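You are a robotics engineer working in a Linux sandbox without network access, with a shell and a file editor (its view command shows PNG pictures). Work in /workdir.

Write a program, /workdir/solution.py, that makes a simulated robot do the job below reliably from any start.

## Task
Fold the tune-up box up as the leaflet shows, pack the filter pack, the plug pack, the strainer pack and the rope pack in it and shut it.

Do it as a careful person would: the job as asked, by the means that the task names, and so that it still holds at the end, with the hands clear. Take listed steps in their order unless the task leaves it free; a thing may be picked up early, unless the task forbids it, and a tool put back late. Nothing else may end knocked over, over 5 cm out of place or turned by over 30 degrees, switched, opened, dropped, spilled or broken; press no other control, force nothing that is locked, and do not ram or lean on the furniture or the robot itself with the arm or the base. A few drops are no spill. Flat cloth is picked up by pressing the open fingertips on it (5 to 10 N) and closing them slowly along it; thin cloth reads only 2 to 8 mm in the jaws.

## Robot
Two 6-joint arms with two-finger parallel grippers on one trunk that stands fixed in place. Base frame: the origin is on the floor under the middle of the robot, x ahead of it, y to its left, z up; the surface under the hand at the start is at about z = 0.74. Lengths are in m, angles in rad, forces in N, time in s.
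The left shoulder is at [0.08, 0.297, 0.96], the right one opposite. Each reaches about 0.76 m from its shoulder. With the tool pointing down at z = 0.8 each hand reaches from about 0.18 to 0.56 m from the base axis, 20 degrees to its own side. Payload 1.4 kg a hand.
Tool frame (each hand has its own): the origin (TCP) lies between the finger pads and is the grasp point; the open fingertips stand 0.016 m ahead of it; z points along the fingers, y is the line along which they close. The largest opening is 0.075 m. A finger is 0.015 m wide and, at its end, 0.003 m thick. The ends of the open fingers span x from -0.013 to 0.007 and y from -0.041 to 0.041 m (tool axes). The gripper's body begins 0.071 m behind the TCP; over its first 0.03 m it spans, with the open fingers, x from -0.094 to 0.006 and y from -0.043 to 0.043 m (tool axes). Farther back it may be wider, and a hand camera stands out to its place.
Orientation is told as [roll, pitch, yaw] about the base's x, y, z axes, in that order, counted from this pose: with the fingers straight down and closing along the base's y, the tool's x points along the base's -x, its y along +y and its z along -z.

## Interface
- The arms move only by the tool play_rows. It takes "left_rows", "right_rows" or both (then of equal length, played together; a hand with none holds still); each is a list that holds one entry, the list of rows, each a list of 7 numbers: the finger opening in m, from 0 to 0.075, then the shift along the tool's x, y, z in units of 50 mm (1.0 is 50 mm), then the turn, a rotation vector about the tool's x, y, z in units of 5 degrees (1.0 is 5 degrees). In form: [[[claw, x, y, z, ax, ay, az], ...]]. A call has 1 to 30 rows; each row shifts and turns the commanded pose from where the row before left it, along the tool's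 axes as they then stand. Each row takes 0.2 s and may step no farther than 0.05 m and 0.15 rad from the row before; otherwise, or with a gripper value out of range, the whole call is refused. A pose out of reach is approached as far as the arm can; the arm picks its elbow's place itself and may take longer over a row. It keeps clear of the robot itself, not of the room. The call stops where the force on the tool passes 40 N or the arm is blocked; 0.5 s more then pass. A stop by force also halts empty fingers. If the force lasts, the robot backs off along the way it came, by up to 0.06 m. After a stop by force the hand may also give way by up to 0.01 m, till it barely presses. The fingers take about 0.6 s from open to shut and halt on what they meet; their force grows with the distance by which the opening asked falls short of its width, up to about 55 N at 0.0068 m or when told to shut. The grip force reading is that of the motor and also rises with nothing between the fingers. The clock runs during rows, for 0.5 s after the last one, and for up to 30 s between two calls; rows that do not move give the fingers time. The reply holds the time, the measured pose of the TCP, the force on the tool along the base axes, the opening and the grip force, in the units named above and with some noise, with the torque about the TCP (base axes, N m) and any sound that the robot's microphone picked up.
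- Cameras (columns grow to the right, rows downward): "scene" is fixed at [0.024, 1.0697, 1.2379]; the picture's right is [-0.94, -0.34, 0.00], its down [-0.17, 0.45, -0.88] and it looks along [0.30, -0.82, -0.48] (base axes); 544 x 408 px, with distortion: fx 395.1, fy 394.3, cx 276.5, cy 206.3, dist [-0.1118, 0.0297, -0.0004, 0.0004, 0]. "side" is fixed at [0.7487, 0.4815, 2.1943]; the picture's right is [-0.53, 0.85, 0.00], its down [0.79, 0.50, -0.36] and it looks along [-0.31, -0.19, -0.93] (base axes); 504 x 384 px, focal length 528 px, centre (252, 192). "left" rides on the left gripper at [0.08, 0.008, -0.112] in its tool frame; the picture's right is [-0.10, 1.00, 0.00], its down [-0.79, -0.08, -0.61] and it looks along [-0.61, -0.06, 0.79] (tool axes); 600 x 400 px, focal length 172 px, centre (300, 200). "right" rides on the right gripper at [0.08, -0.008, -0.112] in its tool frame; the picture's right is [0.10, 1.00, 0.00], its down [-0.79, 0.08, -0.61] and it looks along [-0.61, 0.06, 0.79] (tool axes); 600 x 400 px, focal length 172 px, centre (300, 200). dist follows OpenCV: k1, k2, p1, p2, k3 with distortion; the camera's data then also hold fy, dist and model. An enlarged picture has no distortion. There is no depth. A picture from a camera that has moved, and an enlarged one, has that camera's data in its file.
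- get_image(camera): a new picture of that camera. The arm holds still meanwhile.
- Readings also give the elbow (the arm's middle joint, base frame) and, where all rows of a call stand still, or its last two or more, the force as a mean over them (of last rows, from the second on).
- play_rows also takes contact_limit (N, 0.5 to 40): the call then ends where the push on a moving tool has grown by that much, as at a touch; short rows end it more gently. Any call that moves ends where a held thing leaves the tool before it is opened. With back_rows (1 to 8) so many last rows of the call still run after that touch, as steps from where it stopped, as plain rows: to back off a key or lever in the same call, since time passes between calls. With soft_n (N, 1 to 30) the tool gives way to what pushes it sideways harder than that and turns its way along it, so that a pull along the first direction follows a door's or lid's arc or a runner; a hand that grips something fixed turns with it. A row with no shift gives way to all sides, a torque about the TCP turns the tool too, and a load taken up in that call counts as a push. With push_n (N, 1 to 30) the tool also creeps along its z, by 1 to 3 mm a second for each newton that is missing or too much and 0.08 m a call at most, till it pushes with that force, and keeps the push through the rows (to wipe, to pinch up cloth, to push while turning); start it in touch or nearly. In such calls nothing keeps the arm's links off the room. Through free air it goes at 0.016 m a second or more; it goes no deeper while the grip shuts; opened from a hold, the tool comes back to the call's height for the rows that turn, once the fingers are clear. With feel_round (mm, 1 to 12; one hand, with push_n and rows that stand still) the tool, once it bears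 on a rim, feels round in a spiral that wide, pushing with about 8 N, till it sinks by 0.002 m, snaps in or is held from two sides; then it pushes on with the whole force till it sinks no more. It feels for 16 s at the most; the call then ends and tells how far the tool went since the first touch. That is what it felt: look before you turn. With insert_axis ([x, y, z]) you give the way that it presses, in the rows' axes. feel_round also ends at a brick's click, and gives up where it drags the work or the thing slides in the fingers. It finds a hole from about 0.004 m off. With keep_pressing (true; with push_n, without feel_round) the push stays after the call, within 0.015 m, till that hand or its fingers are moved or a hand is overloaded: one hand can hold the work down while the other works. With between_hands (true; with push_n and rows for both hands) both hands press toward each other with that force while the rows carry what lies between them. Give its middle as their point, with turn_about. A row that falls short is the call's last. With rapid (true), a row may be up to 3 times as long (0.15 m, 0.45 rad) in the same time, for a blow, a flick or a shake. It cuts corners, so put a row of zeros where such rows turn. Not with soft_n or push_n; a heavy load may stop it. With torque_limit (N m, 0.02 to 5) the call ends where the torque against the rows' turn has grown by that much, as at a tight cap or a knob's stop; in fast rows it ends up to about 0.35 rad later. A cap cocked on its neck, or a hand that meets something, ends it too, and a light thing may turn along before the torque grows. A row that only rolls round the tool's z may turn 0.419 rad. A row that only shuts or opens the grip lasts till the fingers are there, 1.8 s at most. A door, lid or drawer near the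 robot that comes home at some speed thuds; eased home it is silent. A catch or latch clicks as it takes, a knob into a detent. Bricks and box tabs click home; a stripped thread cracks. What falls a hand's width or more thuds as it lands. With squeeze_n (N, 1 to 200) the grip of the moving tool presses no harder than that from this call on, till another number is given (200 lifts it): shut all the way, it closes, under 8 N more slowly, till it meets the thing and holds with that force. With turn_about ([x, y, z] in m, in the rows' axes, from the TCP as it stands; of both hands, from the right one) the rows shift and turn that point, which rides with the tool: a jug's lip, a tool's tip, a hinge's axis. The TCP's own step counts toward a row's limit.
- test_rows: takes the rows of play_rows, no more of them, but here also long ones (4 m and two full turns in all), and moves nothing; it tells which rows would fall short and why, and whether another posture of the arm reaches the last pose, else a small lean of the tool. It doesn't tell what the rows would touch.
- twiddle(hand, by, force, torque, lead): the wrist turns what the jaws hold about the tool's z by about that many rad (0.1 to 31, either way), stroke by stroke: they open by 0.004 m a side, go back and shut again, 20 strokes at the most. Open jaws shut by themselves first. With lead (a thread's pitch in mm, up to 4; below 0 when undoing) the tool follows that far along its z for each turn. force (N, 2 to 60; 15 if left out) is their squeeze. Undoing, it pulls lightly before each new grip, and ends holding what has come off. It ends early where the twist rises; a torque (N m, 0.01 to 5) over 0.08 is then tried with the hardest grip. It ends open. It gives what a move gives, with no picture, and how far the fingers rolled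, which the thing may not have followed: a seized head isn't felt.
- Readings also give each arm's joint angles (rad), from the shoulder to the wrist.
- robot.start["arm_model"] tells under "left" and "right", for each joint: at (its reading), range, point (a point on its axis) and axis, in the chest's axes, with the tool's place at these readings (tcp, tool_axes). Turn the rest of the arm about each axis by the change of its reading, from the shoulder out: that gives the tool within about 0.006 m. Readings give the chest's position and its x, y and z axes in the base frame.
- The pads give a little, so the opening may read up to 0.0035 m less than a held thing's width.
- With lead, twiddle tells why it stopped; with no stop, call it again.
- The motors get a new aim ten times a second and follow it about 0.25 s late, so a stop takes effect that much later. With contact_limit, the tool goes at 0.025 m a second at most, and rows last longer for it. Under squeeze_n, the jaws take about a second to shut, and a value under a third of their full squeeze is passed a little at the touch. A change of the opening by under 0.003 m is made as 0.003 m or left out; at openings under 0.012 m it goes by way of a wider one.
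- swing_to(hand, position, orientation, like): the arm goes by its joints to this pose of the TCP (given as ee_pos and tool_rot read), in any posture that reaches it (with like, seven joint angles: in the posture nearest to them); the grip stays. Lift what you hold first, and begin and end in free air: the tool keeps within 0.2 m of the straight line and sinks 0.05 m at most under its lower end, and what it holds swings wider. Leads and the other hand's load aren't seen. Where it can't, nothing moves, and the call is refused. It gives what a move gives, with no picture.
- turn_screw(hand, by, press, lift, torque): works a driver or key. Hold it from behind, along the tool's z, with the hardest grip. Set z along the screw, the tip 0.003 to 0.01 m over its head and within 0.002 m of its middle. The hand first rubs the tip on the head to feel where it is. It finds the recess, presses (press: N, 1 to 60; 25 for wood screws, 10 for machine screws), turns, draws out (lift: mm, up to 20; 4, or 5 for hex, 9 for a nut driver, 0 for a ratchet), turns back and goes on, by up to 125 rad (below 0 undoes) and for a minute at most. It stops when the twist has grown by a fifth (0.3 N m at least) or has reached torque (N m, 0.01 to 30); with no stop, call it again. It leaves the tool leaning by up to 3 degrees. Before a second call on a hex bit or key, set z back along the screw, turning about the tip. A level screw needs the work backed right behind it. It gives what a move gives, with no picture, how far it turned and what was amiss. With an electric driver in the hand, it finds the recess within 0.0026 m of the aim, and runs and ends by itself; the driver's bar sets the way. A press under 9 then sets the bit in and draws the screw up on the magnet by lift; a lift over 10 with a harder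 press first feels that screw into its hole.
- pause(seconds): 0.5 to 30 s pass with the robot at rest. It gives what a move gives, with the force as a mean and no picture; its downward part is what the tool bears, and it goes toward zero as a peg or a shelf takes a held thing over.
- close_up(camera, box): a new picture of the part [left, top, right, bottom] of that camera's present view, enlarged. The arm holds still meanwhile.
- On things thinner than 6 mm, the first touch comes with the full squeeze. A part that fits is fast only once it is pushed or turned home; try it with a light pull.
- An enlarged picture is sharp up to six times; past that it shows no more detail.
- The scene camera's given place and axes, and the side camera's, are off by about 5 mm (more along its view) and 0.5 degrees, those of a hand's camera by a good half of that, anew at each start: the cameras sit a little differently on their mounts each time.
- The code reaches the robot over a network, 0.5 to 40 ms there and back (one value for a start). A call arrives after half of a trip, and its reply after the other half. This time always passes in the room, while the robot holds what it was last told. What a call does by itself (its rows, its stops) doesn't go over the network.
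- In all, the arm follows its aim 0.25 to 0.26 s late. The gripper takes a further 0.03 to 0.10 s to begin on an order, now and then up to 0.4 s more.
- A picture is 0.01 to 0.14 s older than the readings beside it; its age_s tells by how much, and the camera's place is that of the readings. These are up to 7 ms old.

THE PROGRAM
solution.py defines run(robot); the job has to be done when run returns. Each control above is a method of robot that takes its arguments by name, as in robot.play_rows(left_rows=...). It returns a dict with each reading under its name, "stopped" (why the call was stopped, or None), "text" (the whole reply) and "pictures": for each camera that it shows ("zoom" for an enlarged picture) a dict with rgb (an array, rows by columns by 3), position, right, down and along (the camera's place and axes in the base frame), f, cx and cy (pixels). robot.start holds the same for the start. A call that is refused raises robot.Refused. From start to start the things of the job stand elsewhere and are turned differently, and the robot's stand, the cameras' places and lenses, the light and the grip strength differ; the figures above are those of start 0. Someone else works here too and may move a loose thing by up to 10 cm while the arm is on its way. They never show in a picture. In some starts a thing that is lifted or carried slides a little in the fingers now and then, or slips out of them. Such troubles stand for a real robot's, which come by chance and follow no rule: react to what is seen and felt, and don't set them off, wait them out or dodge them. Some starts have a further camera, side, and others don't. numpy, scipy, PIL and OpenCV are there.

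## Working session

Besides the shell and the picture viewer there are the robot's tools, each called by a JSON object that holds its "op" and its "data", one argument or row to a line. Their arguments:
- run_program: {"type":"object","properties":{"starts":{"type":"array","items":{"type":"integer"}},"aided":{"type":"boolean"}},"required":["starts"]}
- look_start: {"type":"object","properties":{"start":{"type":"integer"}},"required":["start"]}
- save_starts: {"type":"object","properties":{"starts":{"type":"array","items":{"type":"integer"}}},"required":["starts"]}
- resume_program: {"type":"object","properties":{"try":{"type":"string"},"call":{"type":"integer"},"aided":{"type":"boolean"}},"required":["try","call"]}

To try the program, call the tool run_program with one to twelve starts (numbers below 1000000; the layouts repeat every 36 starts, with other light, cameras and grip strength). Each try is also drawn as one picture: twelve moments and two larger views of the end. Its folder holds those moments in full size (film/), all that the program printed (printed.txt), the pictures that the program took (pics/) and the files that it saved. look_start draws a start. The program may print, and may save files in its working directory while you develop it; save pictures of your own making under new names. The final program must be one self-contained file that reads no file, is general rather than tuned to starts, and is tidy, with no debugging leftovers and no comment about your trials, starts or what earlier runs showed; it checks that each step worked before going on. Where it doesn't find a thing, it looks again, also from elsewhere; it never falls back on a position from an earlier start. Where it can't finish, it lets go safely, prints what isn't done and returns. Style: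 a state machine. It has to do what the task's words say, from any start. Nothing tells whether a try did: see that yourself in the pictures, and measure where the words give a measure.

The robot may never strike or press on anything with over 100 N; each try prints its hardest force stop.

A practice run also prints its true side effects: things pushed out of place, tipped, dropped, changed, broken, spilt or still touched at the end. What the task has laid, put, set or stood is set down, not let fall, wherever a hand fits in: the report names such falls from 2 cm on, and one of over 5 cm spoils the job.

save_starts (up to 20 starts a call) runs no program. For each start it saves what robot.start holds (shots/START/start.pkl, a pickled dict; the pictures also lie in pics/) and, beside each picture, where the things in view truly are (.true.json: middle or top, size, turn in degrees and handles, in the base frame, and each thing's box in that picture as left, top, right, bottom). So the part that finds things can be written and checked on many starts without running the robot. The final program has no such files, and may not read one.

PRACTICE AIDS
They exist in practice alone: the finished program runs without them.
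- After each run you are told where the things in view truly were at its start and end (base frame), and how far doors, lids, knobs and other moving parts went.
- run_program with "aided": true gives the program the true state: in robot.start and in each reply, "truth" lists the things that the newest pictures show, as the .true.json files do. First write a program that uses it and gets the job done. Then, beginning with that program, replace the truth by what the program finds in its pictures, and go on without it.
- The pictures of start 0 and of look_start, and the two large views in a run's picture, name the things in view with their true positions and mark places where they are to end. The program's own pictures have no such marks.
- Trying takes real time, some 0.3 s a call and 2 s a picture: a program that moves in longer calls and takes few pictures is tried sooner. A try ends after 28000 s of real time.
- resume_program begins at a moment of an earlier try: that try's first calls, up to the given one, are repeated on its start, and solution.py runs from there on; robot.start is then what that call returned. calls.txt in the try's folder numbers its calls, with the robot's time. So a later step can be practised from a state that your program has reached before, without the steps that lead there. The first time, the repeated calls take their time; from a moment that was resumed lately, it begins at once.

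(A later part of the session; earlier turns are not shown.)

```bash
cd /workdir; cat src/i_pack.py; cat dev/run.py dev/build.py dev/lg.sh dev/st.py
```

```text
from h_shut import *


# ---------------------------------------------------------------- packing

SEATS = {"filter": (25, -30, 0), "plug": (-57, -24, 90), "strainer": (-38, 47, 0), "rope": (42, 37, 0)}
HANDY_PLACE = (370, -320)
PACK_SQUEEZE = 12.0
CARRY_HEIGHT = 68.0
WORK_AREAS = ((530, -290), (610, -170))        # far and right bounds of the room that the folding takes


def pack_balls(name, pose):
    """Balls that fill a pack."""
    half = half_size(name)
    radius = half.min()
    along, across = (np.linspace(radius - h, h - radius, math.ceil(h / radius)) for h in half[:2])
    return np.array([(*apply(pose, (a, b, 0)), radius + 1) for a in along for b in across])


def grasps_on(name):
    """Poses of the tool across a pack, each with its pitch."""
    return [(pitch, tip_pose(aim(-Z, side * X) @ rot(Y, pitch), (0, 0, 17 - half_size(name)[2]), (-3, 0, 6)))
            for side in (-1, 1) for pitch in range(-48, 37, 12)]


def is_clear_of_walls(name, pose, margin):
    """Whether a pack, at a pose in the box, leaves room for the lid's wings and flap."""
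    u, v, _ = apply(pose, CORNERS * half_size(name)).T
    return np.abs(u).max() <= 88 - margin and v.min() >= -75 + margin and v.max() <= 82 - margin


class Packer(Closer):
    def is_seated(self, name):
        return name in self.packed and is_clear_of_walls(name, self.packed[name][0], 0)

    def is_handy(self, name):
        return name in self.things and math.dist(self.pose_of(name)[:2, 3], HANDY_PLACE) < 60

    def is_free(self, name, pose, margin, blocks):
        """Whether a pack could lie there, over the table and clear of everything else."""
        balls = pack_balls(name, pose)
        gaps = [gap for n, gap in zip(blocks.names, blocks.gaps(balls)) if n != name]
        return min(map(self.inland, balls)) > 30 and min(gaps, default=99) > margin

    def seats(self, name):
        """Free places in the box: the planned one, or else the nearest others."""
        planned, box = SEATS[name], self.estimate.box()
        others = Blocks({n: block for n, block in self.blocks().blocks.items() if n in PACK_SIZES or n == "lid"})
        places = sorted(itertools.product(range(-70, 71, 5), range(-60, 66, 5), (0, 90)), key=lambda p: math.dist(p, planned))
        poses = (planar(*place, CARD + half_size(name)[2]) for place in (planned, *places))
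        free = (box @ pose for pose in poses if is_clear_of_walls(name, pose, 5) and self.is_free(name, box @ pose, 4, others))
        return [pose @ planar(0, 0, turn) for pose in itertools.islice(free, 10) for turn in (0, 180)]

    def parking_places(self, name):
        """Free places to the right of the work, the farthest first."""
        blocks = self.blocks()
        poses = (planar(x, y, yaw, TABLE_Z + half_size(name)[2]) for y in range(-480, -219, 25) for x in range(250, 611, 20)
                 for yaw in (0, 180, 90, 270))
        return [pose for pose in poses if not self.is_in_the_way(name, pose) and self.is_free(name, pose, 38, blocks)]

    def handy_places(self, name):
        """Free places from which the right hand takes a pack most easily, lying as it will in its seat."""
        blocks, yaw = self.blocks(), heading(self.estimate.box()[:, 0]) + SEATS[name][2]
        places = sorted(itertools.product(range(270, 491, 20), range(-460, -199, 20)), key=lambda p: math.dist(p, HANDY_PLACE))
        poses = (planar(*place, yaw + turn, TABLE_Z + half_size(name)[2]) for place in places for turn in (0, 180, 90, 270))
        return list(itertools.islice((pose for pose in poses if self.is_free(name, pose, 38, blocks)), 60))

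    @staticmethod
    def is_in_the_way(name, pose):
        x, y, _ = apply(pose, CORNERS * half_size(name)).T
        return any(x.min() < far and y.max() > right for far, right in WORK_AREAS)

    def plan_setting_down(self, hand, name, grasp, goals, blocks):
        """The first goal that the hand reaches with ease, else the easiest, as (ease, goal)."""
        rated = []
        for rank, goal in enumerate(goals):
            poses = [goal @ grasp, shift(0, 0, CARRY_HEIGHT) @ goal @ grasp]
            ease = self.ease(hand, poses, PACK_SIZES[name][1] - 2, [name, "table", "floor"], blocks, 5)
            rated.append((ease - min(rank // 2, 4), goal))
            if ease >= 4:
                break
        return max(rated, key=lambda option: option[0], default=(-99.0, None))

    def plan_packing(self):
        """Makes sure that the right hand reaches all the seats, and that the lid can then be shut."""
        for name in PACK_SIZES:
            goals, blocks = self.seats(name)[:2], self.blocks()
            for pitches in ((-24, -36), (-12, 0)):
                self.best([self.plan_setting_down("right", name, grasp, goals, blocks) for pitch, grasp in grasps_on(name)
                           if pitch in pitches], f"pack the {name} pack")
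        self.plan_shutting()

    def plan_taking(self, name, goals):
        """Picks a hand, a grasp and an opening that also serve for one of the goals."""
        pose, half = self.pose_of(name), half_size(name)
        blocks, rated = self.blocks(), []
        for hand, (pitch, grasp) in itertools.product(HANDS, grasps_on(name)):
            poses = [pose @ grasp, shift(0, 0, CARRY_HEIGHT) @ pose @ grasp]
            for spare in (26, 14):
                gap = min(OPEN, 2 * half[1] + spare)
                ease = self.ease(hand, poses, gap, [name, "floor"], blocks, 4)
                if ease >= 0:
                    ease += self.plan_setting_down(hand, name, grasp, goals, blocks)[0]
                    rated.append((ease + 0.3 * spare - 0.05 * abs(pitch) - 4 * (hand == "left"), (hand, grasp, gap)))
                    break
        return self.best(rated, f"take the {name} pack")

    def take(self, name, hand, grasp, gap):
        self.park(other(hand))
        self.travel(hand, shift(0, 0, 58) @ self.pose_of(name) @ grasp, grip=gap)
        self.see_pack(hand, name, self.pose_of(name))
        T = self.pose_of(name) @ grasp
        self.home_in(hand, shift(0, 0, 32) @ T, within=2)
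        if self.go(hand, T, settle=1, contact_limit=15):
            raise Trouble(f"the fingers met something beside the {name} pack")
        self.hands.set_grip(hand, 0, squeeze_n=PACK_SQUEEZE)
        self.note("#took " + name, hand)
        self.held = hand, name, inv(self.pose_of(name)) @ self.where(hand)
        self.forget(name)
        self.check_hold()
        self.rise(hand, CARRY_HEIGHT)
        self.check_hold()

    def holds_pack(self):
        return self.held is not None and abs(self.hands.gap(self.held[0]) - PACK_SIZES[self.held[1]][1]) < 7

    def check_hold(self):
        if not self.holds_pack():
            raise Trouble(f"the {self.held[1]} pack is not in the fingers")

    def set_down(self, goals, in_box):
        """Carries the held pack to one of the goals, lowers it until it bears, and lets go."""
        hand, name, grasp = self.held
        goal = self.best([self.plan_setting_down(hand, name, grasp, goals, self.blocks())], f"set the {name} pack down")
        box = self.estimate.box()
        self.travel(hand, shift(0, 0, CARRY_HEIGHT) @ goal @ grasp, load=pack_balls(name, inv(grasp)), speed=120)
        self.check_hold()
        if in_box:
            self.look(hand)
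            goal = self.estimate.box() @ inv(box) @ goal
        grasp = self.see_held(hand, name, grasp)
        for height, within in ((58, 2), (32, 1.5)) if in_box else ((32, 4),):
            self.home_in(hand, shift(0, 0, height) @ goal @ grasp, within=within)
            self.check_hold()
        stopped = self.go(hand, shift(0, 0, -12) @ goal @ grasp, settle=1, contact_limit=10)
        height = (self.where(hand) @ inv(grasp))[2, 3] - goal[2, 3]
        self.note(f"#down {name} {height:.1f}", hand)
        if height > 10 or (height < -9 and not stopped):
            raise Trouble(f"the {name} pack did not come to rest where it should")
        self.go(hand, shift(0, 0, 2) @ self.where(hand), grip=PACK_SIZES[name][1] + 7, settle=1, squeeze_n=200)
        self.held = None
        self.put(name, goal)
        self.rise(hand, 75)
        self.spot_packs(hand, [name])

    def plan_fetching(self, name):
        """Picks a hand, a pose of its closed fingertips on a pack, and a pull that brings it nearer to the right arm."""
        pose, blocks, rated = self.pose_of(name), self.blocks(), []
        top = apply(pose, half_size(name) * Z)
        for hand in HANDS:
            outward = heading(top - arm_base(hand))
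            pulls = [length * (rot(Z, outward + aside) @ -X) for aside in range(-60, 61, 20) for length in (70, 110, 150)]
            gains = [math.dist(top, arm_base("right")) - math.dist(top + pull, arm_base("right")) for pull in pulls]
            pulls = [(pull, gain) for pull, gain in zip(pulls, gains) if gain > 25
                     and all(self.is_free(name, shift(s * pull) @ pose, 5 + 20 * s, blocks) for s in (0.25, 0.5, 0.75, 1))]
            for tilt, camera in itertools.product((15, 30, 40, 50, 58, 65), (-100, -75, -50, 0, 50, 75, 100)):
                T = tip_pose(leaning(tilt, outward + 180, outward + 180 + camera), top, TIP_POINT)
                ease = self.ease(hand, [T, shift(0, 0, 40) @ T], 0, [name], blocks, 12)
                for pull, gain in pulls if ease >= 0 else ():
                    along = self.ease(hand, [shift(s * pull) @ T for s in (0.5, 1)], 0, [name], blocks)
                    rated.append((min(ease, along) + 0.1 * gain - 0.1 * tilt - 15 * (hand == "left"), (hand, T, pull)))
        return self.best(rated, f"reach the {name} pack")

    def fetch(self, name, hand, T, pull):
        """Slides a pack that can't be gripped where it lies."""
        pose = self.pose_of(name)
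        self.park(other(hand))
        self.travel(hand, shift(0, 0, 40) @ T, grip=0)
        self.see_pack(hand, name, pose)
        self.stroke(hand, shift(self.pose_of(name)[:3, 3] - pose[:3, 3]) @ T, pull, 6)
        self.put(name, shift(pull) @ self.pose_of(name))
        if self.spot_packs(hand, [name]):
            self.find_packs([name])
"""Development wrapper: logs, saves views and states. solution.py: from run import *"""
import sys; sys.path.insert(0,'/workdir/src'); sys.path.insert(0,'/workdir/dev')
import builtins,pickle,os,copy,time,glob
def ints(v): return ','.join(str(int(round(x))) for x in v)
builtins.ints=ints
from j_job import *
from util import draw,sheet,true_box
np.set_printoptions(precision=1,suppress=True,linewidth=200)
NAMES={'left side':'near side','right side':'far side','left front ear':'near front ear','right front ear':'far front ear','left back ear':'near back ear','right back ear':'far back ear','front wall':'front','wall top':'ridge','inner wall':'inner','back wall':'back','lid':'lid','lid flap':'flap','left lid wing':'near wing','right lid wing':'far wing'}
SHORT={'near side':'nS','far side':'fS','near front ear':'nFE','far front ear':'fFE','near back ear':'nBE','far back ear':'fBE','front':'F','ridge':'R','inner':'I','back':'B','lid':'L','flap':'T','near wing':'nW','far wing':'fW'}
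def true_angles(reply): return {NAMES[t['name'][12:]]:t['now'] for t in reply.get('truth',[]) if t['name'][12:] in NAMES}
def tthing(reply,name='tune-up box'): return next((t for t in reply.get('truth',[]) if t['name']==name),None)
class Counting:
    def __init__(s,r): s.r=r; s.n=0; s.start=r.start; s.Refused=r.Refused; s.last=r.start
    def __getattr__(s,k):
        f=getattr(s.r,k)
        if not callable(f): return f
        def g(**a): s.n+=1; s.last=f(**a); return s.last
        return g
class Dev(Job):
    """Everything goes to log.txt; only lines that matter are printed."""
    stop_at=None; keep_views=True; verbose=False
    def __init__(s,robot):
        if 'left_ee_pos' not in robot.start: robot.start=robot.pause(seconds=0.5)
        super().__init__(Counting(robot)); s.ang={}; s.shown={}; s.k=0; s.tb=None; s.logf=open('log.txt','w')
        mv=s.hands.move
        def loud(*a,**k):
            r=mv(*a,**k)
            if r: s.note('#   !! '+r[:40]+r[52:90],*a[0])
            elif s.verbose: s.note('#    .',*a[0])
            return r
        s.hands.move=loud
    def truth(s):
        r=s.hands.robot.last; s.ang.update(true_angles(r)); s.tb=tthing(r) or s.tb
    def note(s,text,*hands):
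        s.truth(); r=s.hands.reply; out=f"[{s.hands.robot.n}] {r['time']:.0f}s {text.lstrip('#')}"
        new=[k for k in CREASES if k in s.ang and abs(s.ang[k]-s.shown.get(k,0))>1.5]; s.shown.update({k:s.ang[k] for k in new})
        if new: out+=' {'+' '.join(f'{SHORT[k]}={s.ang[k]:.0f}' for k in new)+'}'
        if s.tb:
            b=np.array([s.tb['centre'][0]*1e3,s.tb['centre'][1]*1e3,s.tb['yaw']]); d=b-getattr(s,'b0',b)
            if np.abs(d).max()>1.5 or not hasattr(s,'b0'): s.b0=b; out+=f' <moved {ints(d)}>'
        for h in hands:
            T=inv(s.estimate.box())@s.where(h); Bx=s.estimate.box()[:3,:3]
            out+=f" | {h[0]} {ints(apply(T,(1,0,TIP)))} F={ints(Bx.T@s.hands.force(h))} g={s.hands.gap(h):.1f}/{r[h+'_grip_force']:.0f}N"
        if hands and r.get('heard'): out+=f" heard={r['heard']}"
        s.logf.write(out+'\n'); s.logf.flush()
    def view(s,cam,around=None):
        v=super().view(cam,around); s.truth(); s.k+=1; v.k=s.k; v.truth=s.hands.robot.last.get('truth')
        return v
    def dump(s,views,tag):
        if not s.keep_views: return
        vs=[]
        for v in views:
            w=copy.copy(v); w.hsv=w.card=w.warm=None; w.rgb=cv2.imencode('.png',v.rgb)[1]; w.hidden=np.packbits(v.hidden>.5); w.robot=np.packbits(v.robot>0); w.box=np.packbits(v.box>0); vs.append(w)
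        pickle.dump(dict(views=vs,est=s.estimate,unsure=s.unsure,things=s.things,packed=s.packed,ang=s.ang,box=s.tb),open(f'{tag}{views[-1].k:03d}.pkl','wb'))
    def fit_box(s,views,span,turn):
        s.dump(views,'v'); u=set(s.unsure); ok=super().fit_box(views,span,turn); E=s.estimate; a=E.angles(); b=s.tb
        off=[f"{SHORT[k]}={a[k]:.0f}"+(f"/{s.ang[k]:.0f}" if k in s.ang else '') for k in CREASES if k in u or (k in s.ang and abs(a[k]-s.ang[k])>6)]
        err=E.x[E.part['place']]-[b['centre'][0]*1e3,b['centre'][1]*1e3,b['yaw']] if b and E.lying_on=='floor' else None
        s.note(f"#   v{views[-1].k} at {ints(E.x[E.part['place']])} {' '.join(off)}"+(f" ERR {ints(err)}" if err is not None and (np.abs(err)>(7,7,2)).any() else ''))
        return ok
    def sight(s,view,name,doubt):
        s.dump([view],'p'); ok=super().sight(view,name,doubt); t=tthing({'truth':view.truth or []},name+' pack')
        if ok and t: P=s.pose_of(name); s.note(f"#   p{view.k} {name} off by {ints(P[:2,3]-np.array(t['centre'][:2])*1e3)} {wrap(heading(P[:,0])-t['yaw'],180):.0f}")
        return ok
    def see_held(s,hand,name,grasp):
        g=super().see_held(hand,name,grasp); return g
    def note_edges(s,views): s.dump(views,'e')
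    def find_table_edges(s):
        super().find_table_edges(); s.note('edges '+' '.join(f'{o:.0f}/{heading(n):.1f}' for n,o in s.edges))
    def recover(s):
        s.note('RECOVER '+s.why); super().recover()
    why=''
    def step(s):
        s.save()
        if s.stop_at and s.stop_at(s): raise SystemExit
        s.note('== '+s.state); t=time.process_time()
        try: return super().step()
        except Trouble as e: s.why=str(e); raise
    SAVED=('estimate','things','packed','gains','unsure','firm','calm','edges','held','state','tries','learnt','ang','k')
    def save(s):
        d={k:getattr(s,k) for k in s.SAVED}; d['hands']=(s.hands.told,s.hands.grip); d['pics']={k:dict(p,rgb=np.zeros_like(p['rgb'])[:,:,:1].repeat(3,2)) for k,p in s.hands.robot.start['pictures'].items()}
        import gzip; pickle.dump(d,gzip.open(f's{s.hands.robot.n:04d}.pkl','wb',1))
    def load(s,run,n):
        import gzip; d=pickle.load(gzip.open(glob.glob(f'/workdir/runs/{run if "_" in run else run+"_start*"}/s{n:04d}.pkl')[0],'rb'))
        s.hands.told,s.hands.grip=d.pop('hands')
        for k,p in d.pop('pics').items(): s.hands.robot.start.setdefault('pictures',{})[k]=p
        s.__dict__.update(d); s.hands.robot.n+=n
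def go(robot,resume=None,stop_at=None,tweak=None):
    R=Dev(robot); R.stop_at=stop_at
    if resume: R.load(*resume)
    if tweak: tweak(R)
    try: R.run()
    except SystemExit: pass
    finally: R.note('END '+R.state); print('END',R.state,R.hands.robot.n)
    return R
def load_views(path):
    d=pickle.load(open(path,'rb'))
    for v in d['views']:
        v.rgb=cv2.imdecode(v.rgb,1); h,w=v.rgb.shape[:2]
        v.hidden=np.unpackbits(v.hidden)[:h*w].reshape(h,w).astype(np.float32); v.robot=np.unpackbits(v.robot)[:h*w].reshape(h,w)
        if hasattr(v,'box'): v.box=np.unpackbits(v.box)[:h*w].reshape(h,w)
        v.hsv=cv2.cvtColor(cv2.GaussianBlur(v.rgb.astype(np.float32)/255,(0,0),0.6),cv2.COLOR_RGB2HSV).transpose(2,0,1)
        v.card=card_likeness(v.rgb); v.warm=v.rgb[...,0].astype(np.float32)-v.rgb[...,2]
    return d
"""Assembles the self-contained program: python3 dev/build.py [out]"""
import glob,re,sys,ast
HEAD='''"""Folds the tune-up box up, packs the four packs in it and shuts it."""
'''
out=[HEAD]
for f in sorted(glob.glob('/workdir/src/[a-j]_*.py')):
    lines=open(f).read().split('\n')
    lines=[l for l in lines if not re.match(r'from [a-j]_\w+ import \*',l) and not re.match(r'\s*self\.note(_edges)?\(',l)]
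    out.append('\n'.join(lines).strip('\n')+'\n\n')
text='\n'.join(out).rstrip('\n')+'\n'
ast.parse(text); assert 'note(' not in text and 'ints(' not in re.sub(r'\w+ints\(','',text)
open(sys.argv[1] if len(sys.argv)>1 else '/workdir/solution.py','w').write(text); print(text.count('\n'),'lines')
#!/bin/bash
# lg.sh run [from] [to]: condensed log
grep -v 'sight \|best \|  \. \| fit .* \(0\.[89]\|1\.0\)\| p[0-9]* \| v[0-9]* at [-0-9,]* *\( ERR[-0-9, ]*\)\?$' /workdir/runs/$1*/log.txt | awk -F'[][]' -v a=${2:-0} -v b=${3:-99999} '$2>=a && $2<=b' | sed 's/ ERR [-0-9,]*//' | cut -c1-${W:-150}
import sys; sys.path.insert(0,'/workdir/dev')
from run import *
import gzip,pickle
class Rb:
    Refused=Exception
    def __init__(s): s.start=pickle.load(open('/workdir/shots/21/start.pkl','rb'))
def load(run,n):
    R=Job(Rb()); R.note=lambda *a:None
    d=pickle.load(gzip.open(glob.glob(f'/workdir/runs/{run}*/s{n:04d}.pkl')[0],'rb')); R.hands.told,R.hands.grip=d.pop('hands'); d.pop('pics'); R.__dict__.update(d); return R
```

```bash
cd /workdir; for s in 5 9 13 29; do echo "== $s"; grep -c . runs/112_start$s/log.txt; tail -1 runs/112_start$s/log.txt; grep 'RECOVER\|!!' runs/112_start$s/log.txt | cut -c1-170; done; for s in 2 3 4 18 28 35; do echo "== $s"; grep 'RECOVER' runs/112_start$s/log.txt | cut -c1-150|head -12; done
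```

```text
== 5
973
[977] 1668s END done
[67] 122s    !! stopped in row 3 (right hand): the force changed by as much as was asked; the  | r -303,-610,8 F=-1,1,0 g=50.7/11N
[80] 145s    !! stopped in row 3 (right hand): the force changed by as much as was asked; the  | r -156,-662,8 F=2,-2,1 g=24.2/13N
[94] 169s    !! stopped in row 3 (right hand): the force changed by as much as was asked; the  | r -200,-567,5 F=3,-1,2 g=29.3/11N
[483] 854s    !! stopped in row 9 (right hand): the held he tool; the commanded pose is now the {R=51 I=122 nS=87 fS=87} | r -47,-79,26 F=0,0,1 g=12.5/7N
[758] 1265s RECOVER the box is not to be made out
[816] 1386s RECOVER no room to fold the near wing
[873] 1484s    !! stopped in row 2 (right hand): the force changed by as much as was asked; the  | r 18,-30,12 F=4,1,2 g=51.1/12N
[890] 1511s    !! stopped in row 2 (right hand): the force changed by as much as was asked; the  | r -49,-25,10 F=0,0,1 g=24.6/13N
[908] 1538s    !! stopped in row 2 (right hand): the force changed by as much as was asked; the  | r -28,49,12 F=1,1,2 g=29.3/12N
[933] 1581s    !! stopped in row 2 (right hand): the force changed by as much as was asked; the  <moved 1,2,0> | r 44,41,10 F=3,1,1 g=48.8/13N
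== 9
921
[970] 1579s END done
[76] 140s    !! stopped in row 2 (right hand): the force changed by as much as was asked; the  | r 30,-646,7 F=0,-1,1 g=29.4/13N
[89] 162s    !! stopped in row 3 (right hand): the force changed by as much as was asked; the  | r 105,-624,7 F=2,-2,2 g=24.3/13N
[103] 188s    !! stopped in row 3 (right hand): the force changed by as much as was asked; the  | r 181,-602,5 F=-1,-1,0 g=50.9/12N
[117] 211s    !! stopped in row 2 (right hand): the force changed by as much as was asked; the  | r 292,-577,11 F=-2,0,0 g=49.0/13N
[528] 889s    !! stopped in row 9 (right hand): the held he tool; the commanded pose is now the {R=52 I=120 nS=88 fS=88} | r -49,-82,23 F=0,0,2 g=13.4/3N
[535] 898s    !! out of reach {R=58 I=117} | r -49,-84,25 F=1,0,2 g=13.1/0N
[756] 1226s    !! out of reach | l -115,213,-2 F=-4,-2,22 g=57.0/0N
[756] 1226s RECOVER the arm was stopped: out of reach
[757] 1226s    !! out of reach | l -115,212,-1 F=0,-2,5 g=57.0/0N
[871] 1392s    !! stopped in row 2 (right hand): the force changed by as much as was asked; the  | r 24,-29,19 F=2,1,2 g=50.9/12N
[889] 1423s    !! stopped in row 2 (right hand): the force changed by as much as was asked; the  | r -56,-28,13 F=0,1,1 g=24.6/14N
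[910] 1466s    !! stopped in row 2 (right hand): the force changed by as much as was asked; the  | r -48,49,13 F=2,1,2 g=29.1/12N
[928] 1495s    !! stopped in row 2 (right hand): the force changed by as much as was asked; the  | r 43,36,12 F=1,3,-1 g=49.3/7N
== 13
911
[988] 1621s END done
[87] 167s    !! stopped in row 2 (right hand): the force changed by as much as was asked; the  | r -108,-572,8 F=1,-1,0 g=49.0/12N
[101] 191s    !! stopped in row 3 (right hand): the force changed by as much as was asked; the  | r -4,-573,6 F=1,0,0 g=29.3/11N
[405] 659s RECOVER no room to turn the near back ear in
[787] 1296s    !! stopped in row 2 (left hand): the force passed its limit at 41 N (the readings {nW=10} | l -111,244,3 F=-5,3,24 g=51.0/9N
[787] 1296s RECOVER the arm was stopped: stopped in row 2 (left hand): the force on the tool passed its limit at 41 N (the readings are from after the stop); the commande
[888] 1441s    !! stopped in row 3 (left hand): the force changed by as much as was asked; the c <moved 4,-8,1> | l 37,-33,10 F=1,-1,0 g=51.0/12N
[908] 1474s    !! stopped in row 2 (right hand): the force changed by as much as was asked; the  <moved 2,6,1> | r -53,-10,14 F=2,2,-2 g=24.4/13N
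[928] 1506s    !! stopped in row 2 (right hand): the force changed by as much as was asked; the  | r -42,47,9 F=-1,-1,0 g=29.3/13N
[945] 1535s    !! stopped in row 2 (right hand): the force changed by as much as was asked; the  | r 39,37,15 F=3,2,2 g=49.0/10N
== 29
933
[991] 1633s END done
[88] 155s    !! stopped in row 2 (right hand): the force changed by as much as was asked; the  | r -264,-612,10 F=1,-1,1 g=50.8/12N
[101] 176s    !! stopped in row 3 (right hand): the force changed by as much as was asked; the  | r -144,-635,8 F=-5,3,0 g=49.0/8N
[518] 872s    !! stopped in row 2 (right hand): the held he tool; the commanded pose is now the {R=53 I=119} | r -49,-80,25 F=-1,0,4 g=13.3/2N
[864] 1414s    !! stopped in row 2 (right hand): the force changed by as much as was asked; the  | r 17,-30,10 F=3,2,2 g=50.8/12N
[883] 1442s    !! stopped in row 2 (right hand): the force changed by as much as was asked; the  <moved 2,6,1> | r -50,-10,15 F=0,0,-1 g=24.4/10N
[930] 1519s    !! stopped in row 2 (right hand): the force changed by as much as was asked; the  | r -35,50,14 F=-2,-2,1 g=27.0/15N
[947] 1546s    !! stopped in row 2 (right hand): the force changed by as much as was asked; the  | r 51,35,11 F=1,1,1 g=49.0/12N
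== 2
[76] 143s RECOVER the strainer pack is not where it was
[87] 156s RECOVER the strainer pack is not where it was
[551] 932s RECOVER the arm was stopped on its way: stopped in row 3 (right hand): the held thing left the tool; the commanded pose is now the measured
[558] 939s RECOVER the arm was stopped on its way: stopped in row 3 (right hand): the held thing left the tool; the commanded pose is now the measured
[561] 939s RECOVER the arm was stopped on its way: stopped in row 3 (right hand): the held thing left the tool; the commanded pose is now the measured
[564] 939s RECOVER the arm was stopped on its way: stopped in row 3 (right hand): the held thing left the tool; the commanded pose is now the measured
[567] 939s RECOVER the arm was stopped on its way: stopped in row 3 (right hand): the held thing left the tool; the commanded pose is now the measured
[570] 939s RECOVER the arm was stopped on its way: stopped in row 3 (right hand): the held thing left the tool; the commanded pose is now the measured
[573] 939s RECOVER the arm was stopped on its way: stopped in row 3 (right hand): the held thing left the tool; the commanded pose is now the measured
[576] 939s RECOVER the arm was stopped on its way: stopped in row 3 (right hand): the held thing left the tool; the commanded pose is now the measured
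[579] 939s RECOVER the arm was stopped on its way: stopped in row 3 (right hand): the held thing left the tool; the commanded pose is now the measured
[582] 939s RECOVER the arm was stopped on its way: stopped in row 3 (right hand): the held thing left the tool; the commanded pose is now the measured
== 3
[677] 1152s RECOVER no room to fold the near wing
[692] 1174s RECOVER no room to fold the near wing
[710] 1198s RECOVER no room to fold the near wing
[769] 1274s RECOVER the arm was stopped: out of reach
[785] 1295s RECOVER no room to fold the near wing
[803] 1319s RECOVER no room to fold the near wing
[821] 1344s RECOVER no room to fold the near wing
[862] 1395s RECOVER the box is not to be made out
== 4
[799] 1293s RECOVER there is no place on the table for this step
[809] 1302s RECOVER there is no place on the table for this step
[815] 1302s RECOVER there is no place on the table for this step
[821] 1302s RECOVER there is no place on the table for this step
[827] 1302s RECOVER there is no place on the table for this step
[833] 1302s RECOVER there is no place on the table for this step
[839] 1302s RECOVER there is no place on the table for this step
[845] 1302s RECOVER there is no place on the table for this step
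[851] 1302s RECOVER there is no place on the table for this step
== 18
[216] 370s RECOVER the arm was stopped: out of reach
[235] 390s RECOVER the arm was stopped: out of reach
[253] 408s RECOVER the arm was stopped: out of reach
[271] 427s RECOVER the arm was stopped: out of reach
[289] 446s RECOVER the arm was stopped: out of reach
[308] 466s RECOVER the arm was stopped: out of reach
[325] 483s RECOVER the arm was stopped: out of reach
[343] 505s RECOVER the arm was stopped: out of reach
[363] 533s RECOVER the arm was stopped: stopped in row 2 (left hand): the force on the tool passed its limit at 42 N (the readings are from after the 
== 28
[183] 293s RECOVER no room to reach behind the blank
[193] 304s RECOVER no room to reach behind the blank
[199] 304s RECOVER no room to reach behind the blank
[205] 304s RECOVER no room to reach behind the blank
== 35
[108] 192s RECOVER the arm was stopped on its way: stopped in row 17 (right hand): the held thing left the tool; the commanded pose is now the measure
[299] 477s RECOVER the arm was stopped: stopped in row 2 (left hand): the force on the tool passed its limit at 40 N (the readings are from after the 
[780] 1275s RECOVER the arm was stopped: out of reach
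[795] 1291s RECOVER the arm was stopped: out of reach
[808] 1305s RECOVER the arm was stopped: out of reach
[823] 1321s RECOVER the arm was stopped: out of reach
[838] 1337s RECOVER the arm was stopped: out of reach
[853] 1354s RECOVER the arm was stopped: out of reach
[866] 1367s RECOVER the arm was stopped: out of reach
```

```bash
cd /workdir; grep -n "== roll_front" runs/112_start*/log.txt | cut -c1-70; W=170 dev/lg.sh 112_start2 400 620 | grep -v "^.*#" | sed -n '/roll_front_wall/,$p' | head -90
```

```text
runs/112_start13/log.txt:475:[498] 858s == roll_front_wall
runs/112_start13/log.txt:501:[531] 912s == roll_front_wall
runs/112_start13/log.txt:548:[589] 992s == roll_front_wall
runs/112_start2/log.txt:419:[449] 778s == roll_front_wall
runs/112_start2/log.txt:445:[482] 833s == roll_front_wall
runs/112_start2/log.txt:505:[549] 926s == roll_front_wall
runs/112_start29/log.txt:448:[446] 758s == roll_front_wall
runs/112_start29/log.txt:474:[479] 811s == roll_front_wall
runs/112_start29/log.txt:522:[535] 894s == roll_front_wall
runs/112_start3/log.txt:292:[340] 585s == roll_front_wall
runs/112_start3/log.txt:318:[374] 641s == roll_front_wall
runs/112_start3/log.txt:370:[436] 730s == roll_front_wall
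runs/112_start35/log.txt:525:[501] 842s == roll_front_wall
runs/112_start35/log.txt:551:[532] 890s == roll_front_wall
runs/112_start35/log.txt:596:[585] 966s == roll_front_wall
runs/112_start4/log.txt:351:[410] 698s == roll_front_wall
runs/112_start4/log.txt:376:[442] 752s == roll_front_wall
runs/112_start4/log.txt:413:[487] 810s == roll_front_wall
runs/112_start5/log.txt:441:[411] 736s == roll_front_wall
runs/112_start5/log.txt:468:[445] 792s == roll_front_wall
runs/112_start5/log.txt:520:[499] 871s == roll_front_wall
runs/112_start9/log.txt:496:[459] 782s == roll_front_wall
runs/112_start9/log.txt:523:[492] 831s == roll_front_wall
runs/112_start9/log.txt:575:[551] 916s == roll_front_wall
/workdir/runs/112_start2/log.txt:[449] 778s == roll_front_wall
/workdir/runs/112_start2/log.txt:[457] 795s touched -3 | l -6,-168,6 F=1,-2,9 g=70.7/0N
/workdir/runs/112_start2/log.txt:[458] 797s pressed | l -10,-163,0 F=-1,3,24 g=70.7/0N
/workdir/runs/112_start2/log.txt:[459] 798s level 0.4 lever 34
/workdir/runs/112_start2/log.txt:[460] 798s level 0.8 lever 36
/workdir/runs/112_start2/log.txt:[461] 800s level 1.2 lever 36
/workdir/runs/112_start2/log.txt:[462] 800s level 1.6 lever 35
/workdir/runs/112_start2/log.txt:[463] 801s level 2.0 lever 33
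/workdir/runs/112_start2/log.txt:[464] 802s level 2.4 lever 35
/workdir/runs/112_start2/log.txt:[465] 803s level 2.8 lever 31
/workdir/runs/112_start2/log.txt:[466] 804s level 3.2 lever 7
/workdir/runs/112_start2/log.txt:[467] 805s level 3.6 lever -0
/workdir/runs/112_start2/log.txt:[469] 812s shut <moved 1,-3,0> | l -9,-162,-1 F=1,-2,21 g=63.2/9N
/workdir/runs/112_start2/log.txt:[470] 813s roll 5 {R=4 I=4} | l -9,-161,2 F=0,-4,24 g=62.9/15N
/workdir/runs/112_start2/log.txt:[471] 814s roll 10 {R=7 I=7} | l -9,-160,4 F=0,-3,28 g=62.6/14N
/workdir/runs/112_start2/log.txt:[472] 815s roll 15 {R=10 I=10} | l -9,-158,6 F=0,-3,27 g=62.2/11N
/workdir/runs/112_start2/log.txt:[473] 816s roll 20 {R=13 I=14} | l -10,-157,8 F=1,-1,26 g=60.5/11N
/workdir/runs/112_start2/log.txt:[474] 818s roll 26 {R=16 I=17} | l -10,-157,11 F=1,-4,22 g=55.8/7N
/workdir/runs/112_start2/log.txt:[475] 819s roll 33 {I=24} | l -10,-156,13 F=1,-5,22 g=53.0/11N
/workdir/runs/112_start2/log.txt:[476] 821s roll 40 {R=12 I=36} | l -11,-153,14 F=3,-8,20 g=52.0/14N
/workdir/runs/112_start2/log.txt:[478] 829s roll 39 {R=2 I=17} | l -7,-164,25 F=-2,3,6 g=59.5/0N
/workdir/runs/112_start2/log.txt:[482] 833s    v116 at 396,54,0 R=9/2 I=10/17
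/workdir/runs/112_start2/log.txt:[482] 833s == roll_front_wall
/workdir/runs/112_start2/log.txt:[484] 842s    v117 at 396,54,0 R=9/2 I=10/17
/workdir/runs/112_start2/log.txt:[487] 847s gripped {nS=89} <moved -4,0,0> | l -101,-1,29 F=2,-2,3 g=2.4/26N
/workdir/runs/112_start2/log.txt:[488] 849s dragged <moved -16,-56,0> | l -117,-57,30 F=0,1,1 g=2.4/26N
/workdir/runs/112_start2/log.txt:[492] 852s    v119 at 376,-2,0 R=9/2 I=11/17 nS=79/80 fS=81/81
/workdir/runs/112_start2/log.txt:[494] 856s    v120 at 376,-2,0 R=9/2 I=11/17
/workdir/runs/112_start2/log.txt:[498] 861s touched 3 | l -36,33,5 F=-1,1,8 g=0.0/42N
/workdir/runs/112_start2/log.txt:[499] 862s pressed | l -37,35,3 F=2,1,14 g=0.0/42N
/workdir/runs/112_start2/log.txt:[499] 862s hold | l -37,35,3 F=2,1,14 g=0.0/42N
/workdir/runs/112_start2/log.txt:[501] 864s    v121 at 375,-1,0 R=9/2 I=10/17
/workdir/runs/112_start2/log.txt:[504] 868s sweep 0 -40,-107,4 | r -40,-193,4 F=-1,-2,1 g=0.0/46N
/workdir/runs/112_start2/log.txt:[505] 870s sweep -0 -40,-102,18 {F=2 R=6 I=23} | r -40,-189,18 F=2,-2,-1 g=0.0/47N
/workdir/runs/112_start2/log.txt:[506] 871s sweep 0 -39,-90,37 {F=8 R=11 I=31} | r -39,-177,37 F=1,-4,0 g=0.0/46N
/workdir/runs/112_start2/log.txt:[507] 872s sweep 0 -39,-75,57 {F=19 R=14 I=34} | r -39,-166,54 F=1,-2,-2 g=9.9/0N
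/workdir/runs/112_start2/log.txt:[508] 874s sweep 0 -39,-46,81 {F=43} | r -39,-144,73 F=1,-3,-1 g=29.6/0N
/workdir/runs/112_start2/log.txt:[509] 875s sweep 0 -41,-11,93 {F=69 R=12 I=31 nFE=84} | r -41,-117,79 F=-2,-2,1 g=47.6/0N
/workdir/runs/112_start2/log.txt:[510] 876s sweep 0 -41,20,93 {F=87 nS=78 nFE=89 fFE=89} | r -40,-90,77 F=-1,-2,1 g=55.4/0N
/workdir/runs/112_start2/log.txt:[511] 877s sweep 0 -41,36,81 {F=91 R=17 I=42 nFE=95 fFE=97} | r -41,-77,66 F=-1,-2,3 g=59.5/0N
/workdir/runs/112_start2/log.txt:[512] 879s sweep 0 -41,41,63 {I=69} | r -41,-73,51 F=-1,1,5 g=59.8/1N
/workdir/runs/112_start2/log.txt:[513] 880s sweep 0 -42,40,54 {R=13 I=84 nFE=93 fFE=94} | r -41,-73,47 F=0,-1,9 g=54.1/1N
/workdir/runs/112_start2/log.txt:[514] 881s sweep -0 -42,37,47 {I=96 nS=80 nFE=91 fFE=92} | r -42,-73,43 F=-1,0,12 g=48.6/2N
/workdir/runs/112_start2/log.txt:[515] 882s sweep -2 -42,35,42 {I=101} | r -42,-73,39 F=2,0,17 g=42.2/2N
/workdir/runs/112_start2/log.txt:[516] 883s sweep -5 -44,29,37 {F=89 R=17 I=106 nS=82 nFE=90 fFE=90} | r -44,-75,36 F=1,1,23 g=36.4/17N
/workdir/runs/112_start2/log.txt:[517] 884s sweep -8 -43,20,32 {R=19 I=110} | r -43,-77,31 F=2,2,25 g=34.0/15N
/workdir/runs/112_start2/log.txt:[518] 885s shut {R=22 I=113 nS=84 fS=84} | r -42,-78,30 F=0,2,22 g=30.9/20N
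/workdir/runs/112_start2/log.txt:[520] 889s    !! stopped in row 9 (right hand): the held he tool; the commanded pose is now the {R=49 I=121 nS=87 fS=87} | r -45,-81,28 F
/workdir/runs/112_start2/log.txt:[521] 891s down 0 <moved -2,0,-1> | r -51,-82,22 F=1,-2,12 g=13.3/4N
/workdir/runs/112_start2/log.txt:[522] 892s down 4 {R=52} | r -51,-82,22 F=-1,-2,19 g=13.3/2N
/workdir/runs/112_start2/log.txt:[523] 893s    !! stopped in row 1 (right hand): the held he tool; the commanded pose is now the | r -50,-82,24 F=1,1,5 g=13.3/3N
/workdir/runs/112_start2/log.txt:[523] 893s work | r -50,-82,24 F=1,1,5 g=13.3/3N
/workdir/runs/112_start2/log.txt:[524] 894s work {R=57} | r -50,-84,23 F=-2,-2,4 g=8.5/34N
/workdir/runs/112_start2/log.txt:[525] 895s work {R=54} | r -51,-84,24 F=-3,-3,4 g=11.6/6N
/workdir/runs/112_start2/log.txt:[526] 896s work {R=60 I=116} | r -53,-86,21 F=-1,0,23 g=11.2/3N
/workdir/runs/112_start2/log.txt:[527] 897s work {I=118} | r -54,-86,21 F=5,2,23 g=8.5/39N
/workdir/runs/112_start2/log.txt:[528] 899s work {R=57 I=116} <moved -2,-1,1> | r -51,-85,24 F=3,1,2 g=12.9/2N
/workdir/runs/112_start2/log.txt:[529] 900s work {R=64 I=110} | r -54,-86,21 F=2,1,22 g=13.3/3N
/workdir/runs/112_start2/log.txt:[530] 902s work {R=69} | r -54,-87,20 F=-1,1,23 g=8.8/34N
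/workdir/runs/112_start2/log.txt:[531] 904s    !! out of reach {R=64} | r -50,-85,24 F=0,-1,2 g=12.9/2N
/workdir/runs/112_start2/log.txt:[531] 904s work | r -50,-85,24 F=0,-1,2 g=12.9/2N
/workdir/runs/112_start2/log.txt:[532] 905s work {R=68 I=106} | r -54,-85,16 F=4,1,20 g=13.3/4N
/workdir/runs/112_start2/log.txt:[533] 906s work {I=109} | r -52,-86,16 F=-1,-1,21 g=9.9/27N
/workdir/runs/112_start2/log.txt:[534] 908s work {R=67} <moved -2,1,3> | r -49,-86,19 F=-1,-1,2 g=12.9/1N
/workdir/runs/112_start2/log.txt:[535] 909s work {R=70 I=104} | r -52,-86,15 F=0,-1,21 g=13.3/3N
/workdir/runs/112_start2/log.txt:[536] 910s work {I=110} | r -52,-87,15 F=2,1,21 g=8.8/30N
/workdir/runs/112_start2/log.txt:[537] 912s    !! out of reach {R=66} | r -49,-86,18 F=2,1,2 g=13.3/2N
/workdir/runs/112_start2/log.txt:[537] 912s work | r -49,-86,18 F=2,1,2 g=13.3/2N
/workdir/runs/112_start2/log.txt:[538] 913s work {R=70 I=106} <moved -2,0,0> | r -53,-85,11 F=2,-2,15 g=12.9/1N
/workdir/runs/112_start2/log.txt:[539] 914s work {R=71 I=109} | r -53,-86,10 F=-1,-2,16 g=8.8/34N
/workdir/runs/112_start2/log.txt:[540] 917s work {R=67} | r -51,-86,13 F=0,-1,2 g=13.3/3N
/workdir/runs/112_start2/log.txt:[549] 926s fit l+s 24 0.65 d=-12,-11,6 {F=87 R=48 I=91 B=5} <moved -6,-9,3>
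/workdir/runs/112_start2/log.txt:[549] 926s    v123 at 363,-12,6 F=105/87 R=9/48 I=9/91 nFE=77/89
/workdir/runs/112_start2/log.txt:[549] 926s == roll_front_wall
/workdir/runs/112_start2/log.txt:[551] 932s    !! stopped in row 3 (right hand): the held he tool; the commanded pose is now the <moved -205,-299,149> | l -21,11,114 F=2,
/workdir/runs/112_start2/log.txt:[551] 932s RECOVER the arm was stopped on its way: stopped in row 3 (right hand): the held thing left the tool; the commanded pose is now
/workdir/runs/112_start2/log.txt:[558] 939s fit s+l+r 130 0.04 d=0,0,0 <moved -6,-33,0>
/workdir/runs/112_start2/log.txt:[558] 939s    v126 at 363,-12,6 F=105/87 R=9/48 I=9/91 nFE=77/89
/workdir/runs/112_start2/log.txt:[558] 939s fit s+l+r 130 0.04 d=0,0,0
/workdir/runs/112_start2/log.txt:[558] 939s    v126 at 363,-12,6 F=105/87 R=9/48 I=9/91 nFE=77/89
/workdir/runs/112_start2/log.txt:[558] 939s RECOVER the arm was stopped on its way: stopped in row 3 (right hand): the held thing left the tool; the commanded pose is now
/workdir/runs/112_start2/log.txt:[561] 939s fit s+l+r 130 0.04 d=0,0,0
/workdir/runs/112_start2/log.txt:[561] 939s    v129 at 363,-12,6 F=105/87 R=9/48 I=9/91 nFE=77/89
/workdir/runs/112_start2/log.txt:[561] 939s fit s+l+r 130 0.04 d=0,0,0
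/workdir/runs/112_start2/log.txt:[561] 939s    v129 at 363,-12,6 F=105/87 R=9/48 I=9/91 nFE=77/89
/workdir/runs/112_start2/log.txt:[561] 939s RECOVER the arm was stopped on its way: stopped in row 3 (right hand): the held thing left the tool; the commanded pose is now
/workdir/runs/112_start2/log.txt:[564] 939s fit s+l+r 130 0.05 d=0,0,0
/workdir/runs/112_start2/log.txt:[564] 939s    v132 at 363,-12,6 F=105/87 R=9/48 I=9/91 nFE=77/89
/workdir/runs/112_start2/log.txt:[564] 939s fit s+l+r 130 0.05 d=0,0,0
/workdir/runs/112_start2/log.txt:[564] 939s    v132 at 363,-12,6 F=105/87 R=9/48 I=9/91 nFE=77/89
```

```bash
cd /workdir; sed -i 's/^grep -v/grep -hv/' dev/lg.sh; for s in 5 9 13 29 3 35 4; do echo "=== $s"; grep -h "" runs/112_start$s/log.txt | awk '/sweep/{c++} c>=9{print} /== raise_back/{exit}' | grep -v "fit \| v[0-9]* at\|==" | sed 's/^\[[0-9]*\] [0-9]*s //; s/!! stopped in row.*now the/!!left/; s/ n[SFE]*=[0-9]*//g; s/ f[SFE]*=[0-9]*//g; s/sweep \([-0-9]*\) [-0-9,]*/sw\1/' | cut -c1-90 | head -28; done
```

```text
=== 5
sw-0 {I=70} | r -40,-72,52 F=-1,-1,4 g=60.5/1N
sw-0 {F=89 R=13 I=92} | r -40,-74,45 F=-2,-1,6 g=53.8/1N
sw-0 {I=99} | r -41,-72,41 F=0,0,12 g=48.4/2N
sw-2 {R=16 I=104} | r -42,-72,38 F=1,-1,17 g=42.1/2N
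sw-5 {R=18 I=108} | r -42,-74,35 F=3,2,21 g=35.1/13N
sw-9 {R=20 I=112} | r -42,-76,31 F=0,2,22 g=33.1/14N
shut {R=23 I=114} | r -42,-77,30 F=1,4,20 g=29.6/21N
   !!left {R=51 I=122} | r -47,-79,26 F=0,0,1 g=12.5/7N
down 0 {R=53} <moved -4,1,-1> | r -52,-80,24 F=5,1,16 g=12.1/4N
work {R=56 I=119} | r -53,-81,23 F=1,-1,22 g=11.7/3N
work {R=59 I=121} | r -53,-81,23 F=3,0,20 g=8.6/36N
work {R=64 I=113} | r -53,-81,22 F=0,-2,19 g=12.5/0N
work {R=69 I=108} | r -54,-81,20 F=2,0,23 g=12.5/0N
work {R=71 I=109} | r -54,-82,20 F=7,2,24 g=9.0/26N
work {R=80 I=100} | r -54,-83,20 F=3,1,22 g=12.9/0N heard=click, click
=== 9
sw0 {R=20 I=69} | r -41,-75,50 F=-2,-3,5 g=60.5/0N
sw0 {R=18 I=78} | r -42,-73,48 F=3,-3,12 g=53.8/0N
sw-0 {R=15 I=88} | r -43,-73,46 F=3,-4,22 g=48.0/1N
sw-2 {R=17 I=105} | r -43,-75,38 F=2,0,18 g=41.9/1N
sw-3 {F=90 R=21 I=108} | r -44,-75,33 F=1,2,21 g=34.9/8N
sw-7 {R=24 I=111} | r -44,-78,29 F=2,2,23 g=32.3/14N
shut {R=28 I=114} | r -43,-78,28 F=2,3,20 g=28.8/21N
   !!left {R=52 I=120} | r -49,-82,23 F=0,0,2 g=13.4/3N
down 0 | r -50,-82,22 F=1,0,16 g=13.4/3N
work {R=60 I=114} | r -50,-83,22 F=-1,-1,21 g=13.1/2N
work {I=119} | r -51,-85,22 F=1,0,21 g=9.0/34N
work {R=56} | r -49,-84,25 F=-2,0,1 g=13.1/2N
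work {R=59 I=114} | r -52,-84,23 F=2,-1,19 g=13.4/4N
work {R=61 I=118} | r -51,-85,23 F=0,-1,23 g=9.0/33N
   !! out of reach {R=58 I=117} | r -49,-84,25 F=1,0,2 g=13.1/0N
work | r -49,-84,25 F=1,0,2 g=13.1/0N
work {R=67 I=108} | r -51,-83,20 F=4,-1,18 g=13.4/1N
work {R=68 I=112} | r -50,-84,19 F=4,-2,18 g=9.3/32N
work {R=65} | r -48,-84,22 F=2,1,1 g=13.4/0N
work {R=77 I=102} | r -50,-84,19 F=0,-2,18 g=13.1/0N
work {R=79} | r -52,-85,18 F=6,1,18 g=9.3/30N
work {R=77} | r -49,-84,21 F=-1,-1,1 g=13.1/0N
work {R=80 I=99} | r -51,-83,17 F=2,-2,20 g=12.8/0N heard=click, click
=== 13
sw0 {I=75} | r -41,-75,51 F=-2,-1,4 g=60.6/0N
sw0 {R=11 I=92} | r -42,-75,46 F=1,0,8 g=53.9/1N
sw0 {I=101} | r -42,-73,42 F=0,-1,12 g=47.3/1N
sw-1 {R=14 I=105} | r -43,-73,39 F=1,0,18 g=43.5/2N
sw-4 {F=89 R=17 I=109} | r -44,-74,35 F=1,3,22 g=36.0/14N
sw-8 {R=20 I=112} | r -44,-75,31 F=1,3,24 g=33.9/17N
shut {R=23 I=114} | r -43,-77,30 F=1,4,21 g=30.7/20N
down 0 {R=50 I=121} | r -52,-81,24 F=1,-3,14 g=13.9/4N
down 4 | r -52,-81,23 F=0,-2,19 g=13.6/4N
work {R=53 I=119} | r -52,-82,22 F=0,0,22 g=13.6/3N
work {R=58 I=121} | r -53,-85,22 F=4,2,19 g=8.7/27N
work {R=63 I=111} | r -53,-82,22 F=2,-1,19 g=12.8/1N
work {R=69 I=105} | r -54,-83,20 F=3,0,24 g=13.0/2N
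work {I=109} | r -53,-86,20 F=-2,-1,24 g=9.6/27N
work {I=107} | r -54,-85,21 F=2,0,23 g=12.8/0N
work | r -54,-85,19 F=3,1,27 g=12.8/0N
work {R=71 I=109} | r -54,-86,19 F=0,0,26 g=9.0/32N
work {R=83 I=96} | r -53,-86,18 F=3,1,25 g=13.0/0N heard=click, click
=== 29
sw0 {I=70} | r -39,-73,54 F=-2,0,4 g=59.7/1N
sw0 {R=10 I=88} | r -40,-72,49 F=-1,1,7 g=54.5/1N
sw-1 {I=96} | r -40,-71,45 F=1,0,12 g=47.8/2N
sw-3 {R=13 I=102} | r -40,-71,41 F=0,1,20 g=42.6/2N
sw-7 {R=15 I=107} | r -42,-72,38 F=1,3,24 g=35.4/11N
sw-10 {R=18 I=111} | r -42,-74,34 F=2,4,24 g=33.1/15N
shut {R=21 I=114} | r -42,-75,32 F=2,3,19 g=29.9/19N
down 0 {R=50 I=121} | r -50,-78,24 F=1,-2,12 g=13.6/4N
down 4 | r -50,-78,23 F=3,0,18 g=13.6/3N
   !!left {R=53 I=119} | r -49,-80,25 F=-1,0,4 g=13.3/2N
work | r -49,-80,25 F=-1,0,4 g=13.3/2N
work {R=57 I=122} | r -50,-81,25 F=-5,-3,4 g=8.4/38N
work {R=54 I=120} | r -50,-80,26 F=1,2,6 g=12.5/0N
work {R=62 I=112} | r -51,-81,22 F=-1,0,23 g=12.8/2N
work {R=66 I=114} | r -52,-83,22 F=6,2,24 g=9.0/27N
work {R=69 I=109} | r -52,-82,22 F=1,0,22 g=12.8/0N
work | r -53,-82,19 F=2,-1,28 g=12.8/0N
work {R=71} | r -54,-83,18 F=-4,0,26 g=9.0/26N
work {R=81 I=98} | r -53,-83,19 F=-1,-1,27 g=12.8/0N heard=click, click
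=== 3
sw0 {R=15 I=68} | r -40,-73,55 F=-1,-1,6 g=60.7/1N
sw0 {I=81} | r -41,-71,50 F=0,-1,9 g=54.1/1N
sw-1 {R=13 I=92} | r -41,-71,45 F=1,-2,17 g=48.5/1N
sw-4 {I=98} | r -42,-71,41 F=2,0,20 g=42.2/1N
sw-8 {F=89 R=16 I=104} | r -43,-74,38 F=2,1,26 g=37.3/17N
sw-10 {R=19 I=108} | r -43,-75,34 F=1,3,20 g=35.3/15N
shut {R=21 I=112} | r -43,-77,33 F=2,4,19 g=31.4/21N
   !!left {R=53 I=120} <moved -2,1,0> | r -51,-81,25 F=0,-1,2 g=12.9/2N
down 0 | r -51,-81,25 F=0,-1,2 g=12.9/2N
down 4 | r -52,-81,22 F=3,-3,19 g=12.9/2N
work {R=59 I=115} | r -53,-82,22 F=0,0,20 g=12.5/1N
work {R=61 I=118} | r -54,-84,22 F=3,0,21 g=8.6/30N
work {R=57} | r -51,-82,25 F=1,1,2 g=12.9/0N
work {R=63 I=110} | r -52,-82,23 F=0,-1,20 g=13.2/2N
work {R=67 I=113} | r -52,-84,23 F=-1,-1,22 g=9.2/34N
work {R=62} | r -50,-83,25 F=3,2,2 g=13.2/1N
work {R=68 I=105} | r -53,-83,22 F=1,1,22 g=13.9/3N
work {I=110} | r -54,-84,22 F=4,1,21 g=9.2/33N
work {R=66} | r -51,-83,25 F=2,2,2 g=13.2/0N
work {R=70 I=104} | r -55,-82,22 F=-2,-2,24 g=13.5/1N
work {I=109} | r -55,-84,22 F=-1,-1,24 g=8.9/33N
work | r -52,-83,25 F=2,0,2 g=12.9/0N
work {R=81 I=98} | r -54,-83,21 F=0,-1,23 g=12.9/0N heard=click, click
=== 35
sw0 {R=18 I=67} | r -42,-73,53 F=-2,-2,5 g=60.6/1N
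sw0 {R=15 I=88} | r -42,-73,46 F=-2,-2,7 g=54.0/1N
sw-0 {I=96} | r -43,-72,43 F=0,-1,10 g=47.9/1N
sw-2 {I=102} | r -43,-72,39 F=0,0,16 g=42.6/2N
sw-5 {F=89 R=17 I=106} | r -44,-74,36 F=1,2,22 g=35.7/13N
sw-10 {R=19 I=110} | r -44,-76,32 F=3,5,23 g=34.0/15N
shut {R=25 I=114} | r -43,-77,30 F=2,3,20 g=29.1/19N
   !!left {R=52 I=122} | r -49,-81,26 F=1,0,0 g=12.0/6N
down 0 {R=54} | r -52,-81,23 F=-2,-2,11 g=11.6/4N
down 4 {I=120} | r -52,-81,23 F=0,-2,17 g=11.6/4N
work {R=57} | r -52,-82,22 F=-2,-1,21 g=11.6/4N
work {R=59} <moved -1,2,0> | r -54,-83,22 F=6,2,18 g=8.6/33N
work {R=65 I=112} | r -53,-82,22 F=2,1,19 g=12.5/0N
work {R=69 I=108} | r -54,-82,20 F=3,0,21 g=12.5/0N
work {R=71 I=109} | r -54,-84,20 F=-1,0,23 g=8.7/38N
work {R=80 I=100} | r -54,-84,19 F=2,0,21 g=12.9/0N heard=click, click
=== 4
sw-0 {I=72} | r -41,-73,52 F=-2,-2,5 g=59.6/1N
sw0 {R=13 I=85} | r -41,-72,48 F=0,-1,10 g=54.0/1N
sw-1 {I=94} | r -42,-72,45 F=1,0,14 g=48.4/1N
sw-3 {I=100} | r -42,-71,41 F=2,-1,19 g=41.9/1N
sw-7 {F=89 R=16 I=105} | r -43,-74,37 F=2,3,21 g=36.4/10N
sw-10 {R=18 I=110} | r -43,-76,32 F=0,3,24 g=34.0/15N
shut {R=20 I=114} | r -43,-77,31 F=1,3,22 g=30.3/22N
   !!left {R=51 I=120} <moved -1,-2,0> | r -51,-83,22 F=6,2,2 g=14.5/2N
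down 0 | r -51,-83,22 F=6,2,2 g=14.5/2N
   !!left {I=122} | r -52,-84,21 F=0,-1,2 g=12.6/7N
down 4 | r -52,-84,21 F=0,-1,2 g=12.6/7N
down 8 {R=53} | r -53,-82,19 F=-1,-1,18 g=12.4/6N
work {I=120} | r -54,-84,18 F=2,1,22 g=12.6/6N
work {R=58 I=122} <moved 1,2,-1> | r -54,-85,18 F=2,0,21 g=8.8/34N
work {R=66 I=109} | r -53,-83,18 F=0,0,20 g=12.8/0N
work {R=69 I=106} | r -55,-84,16 F=1,0,25 g=12.9/1N
work {R=71 I=109} | r -54,-85,16 F=-2,-1,25 g=9.1/28N
work {R=81 I=98} | r -54,-85,15 F=0,-1,23 g=13.1/0N heard=click, click
```

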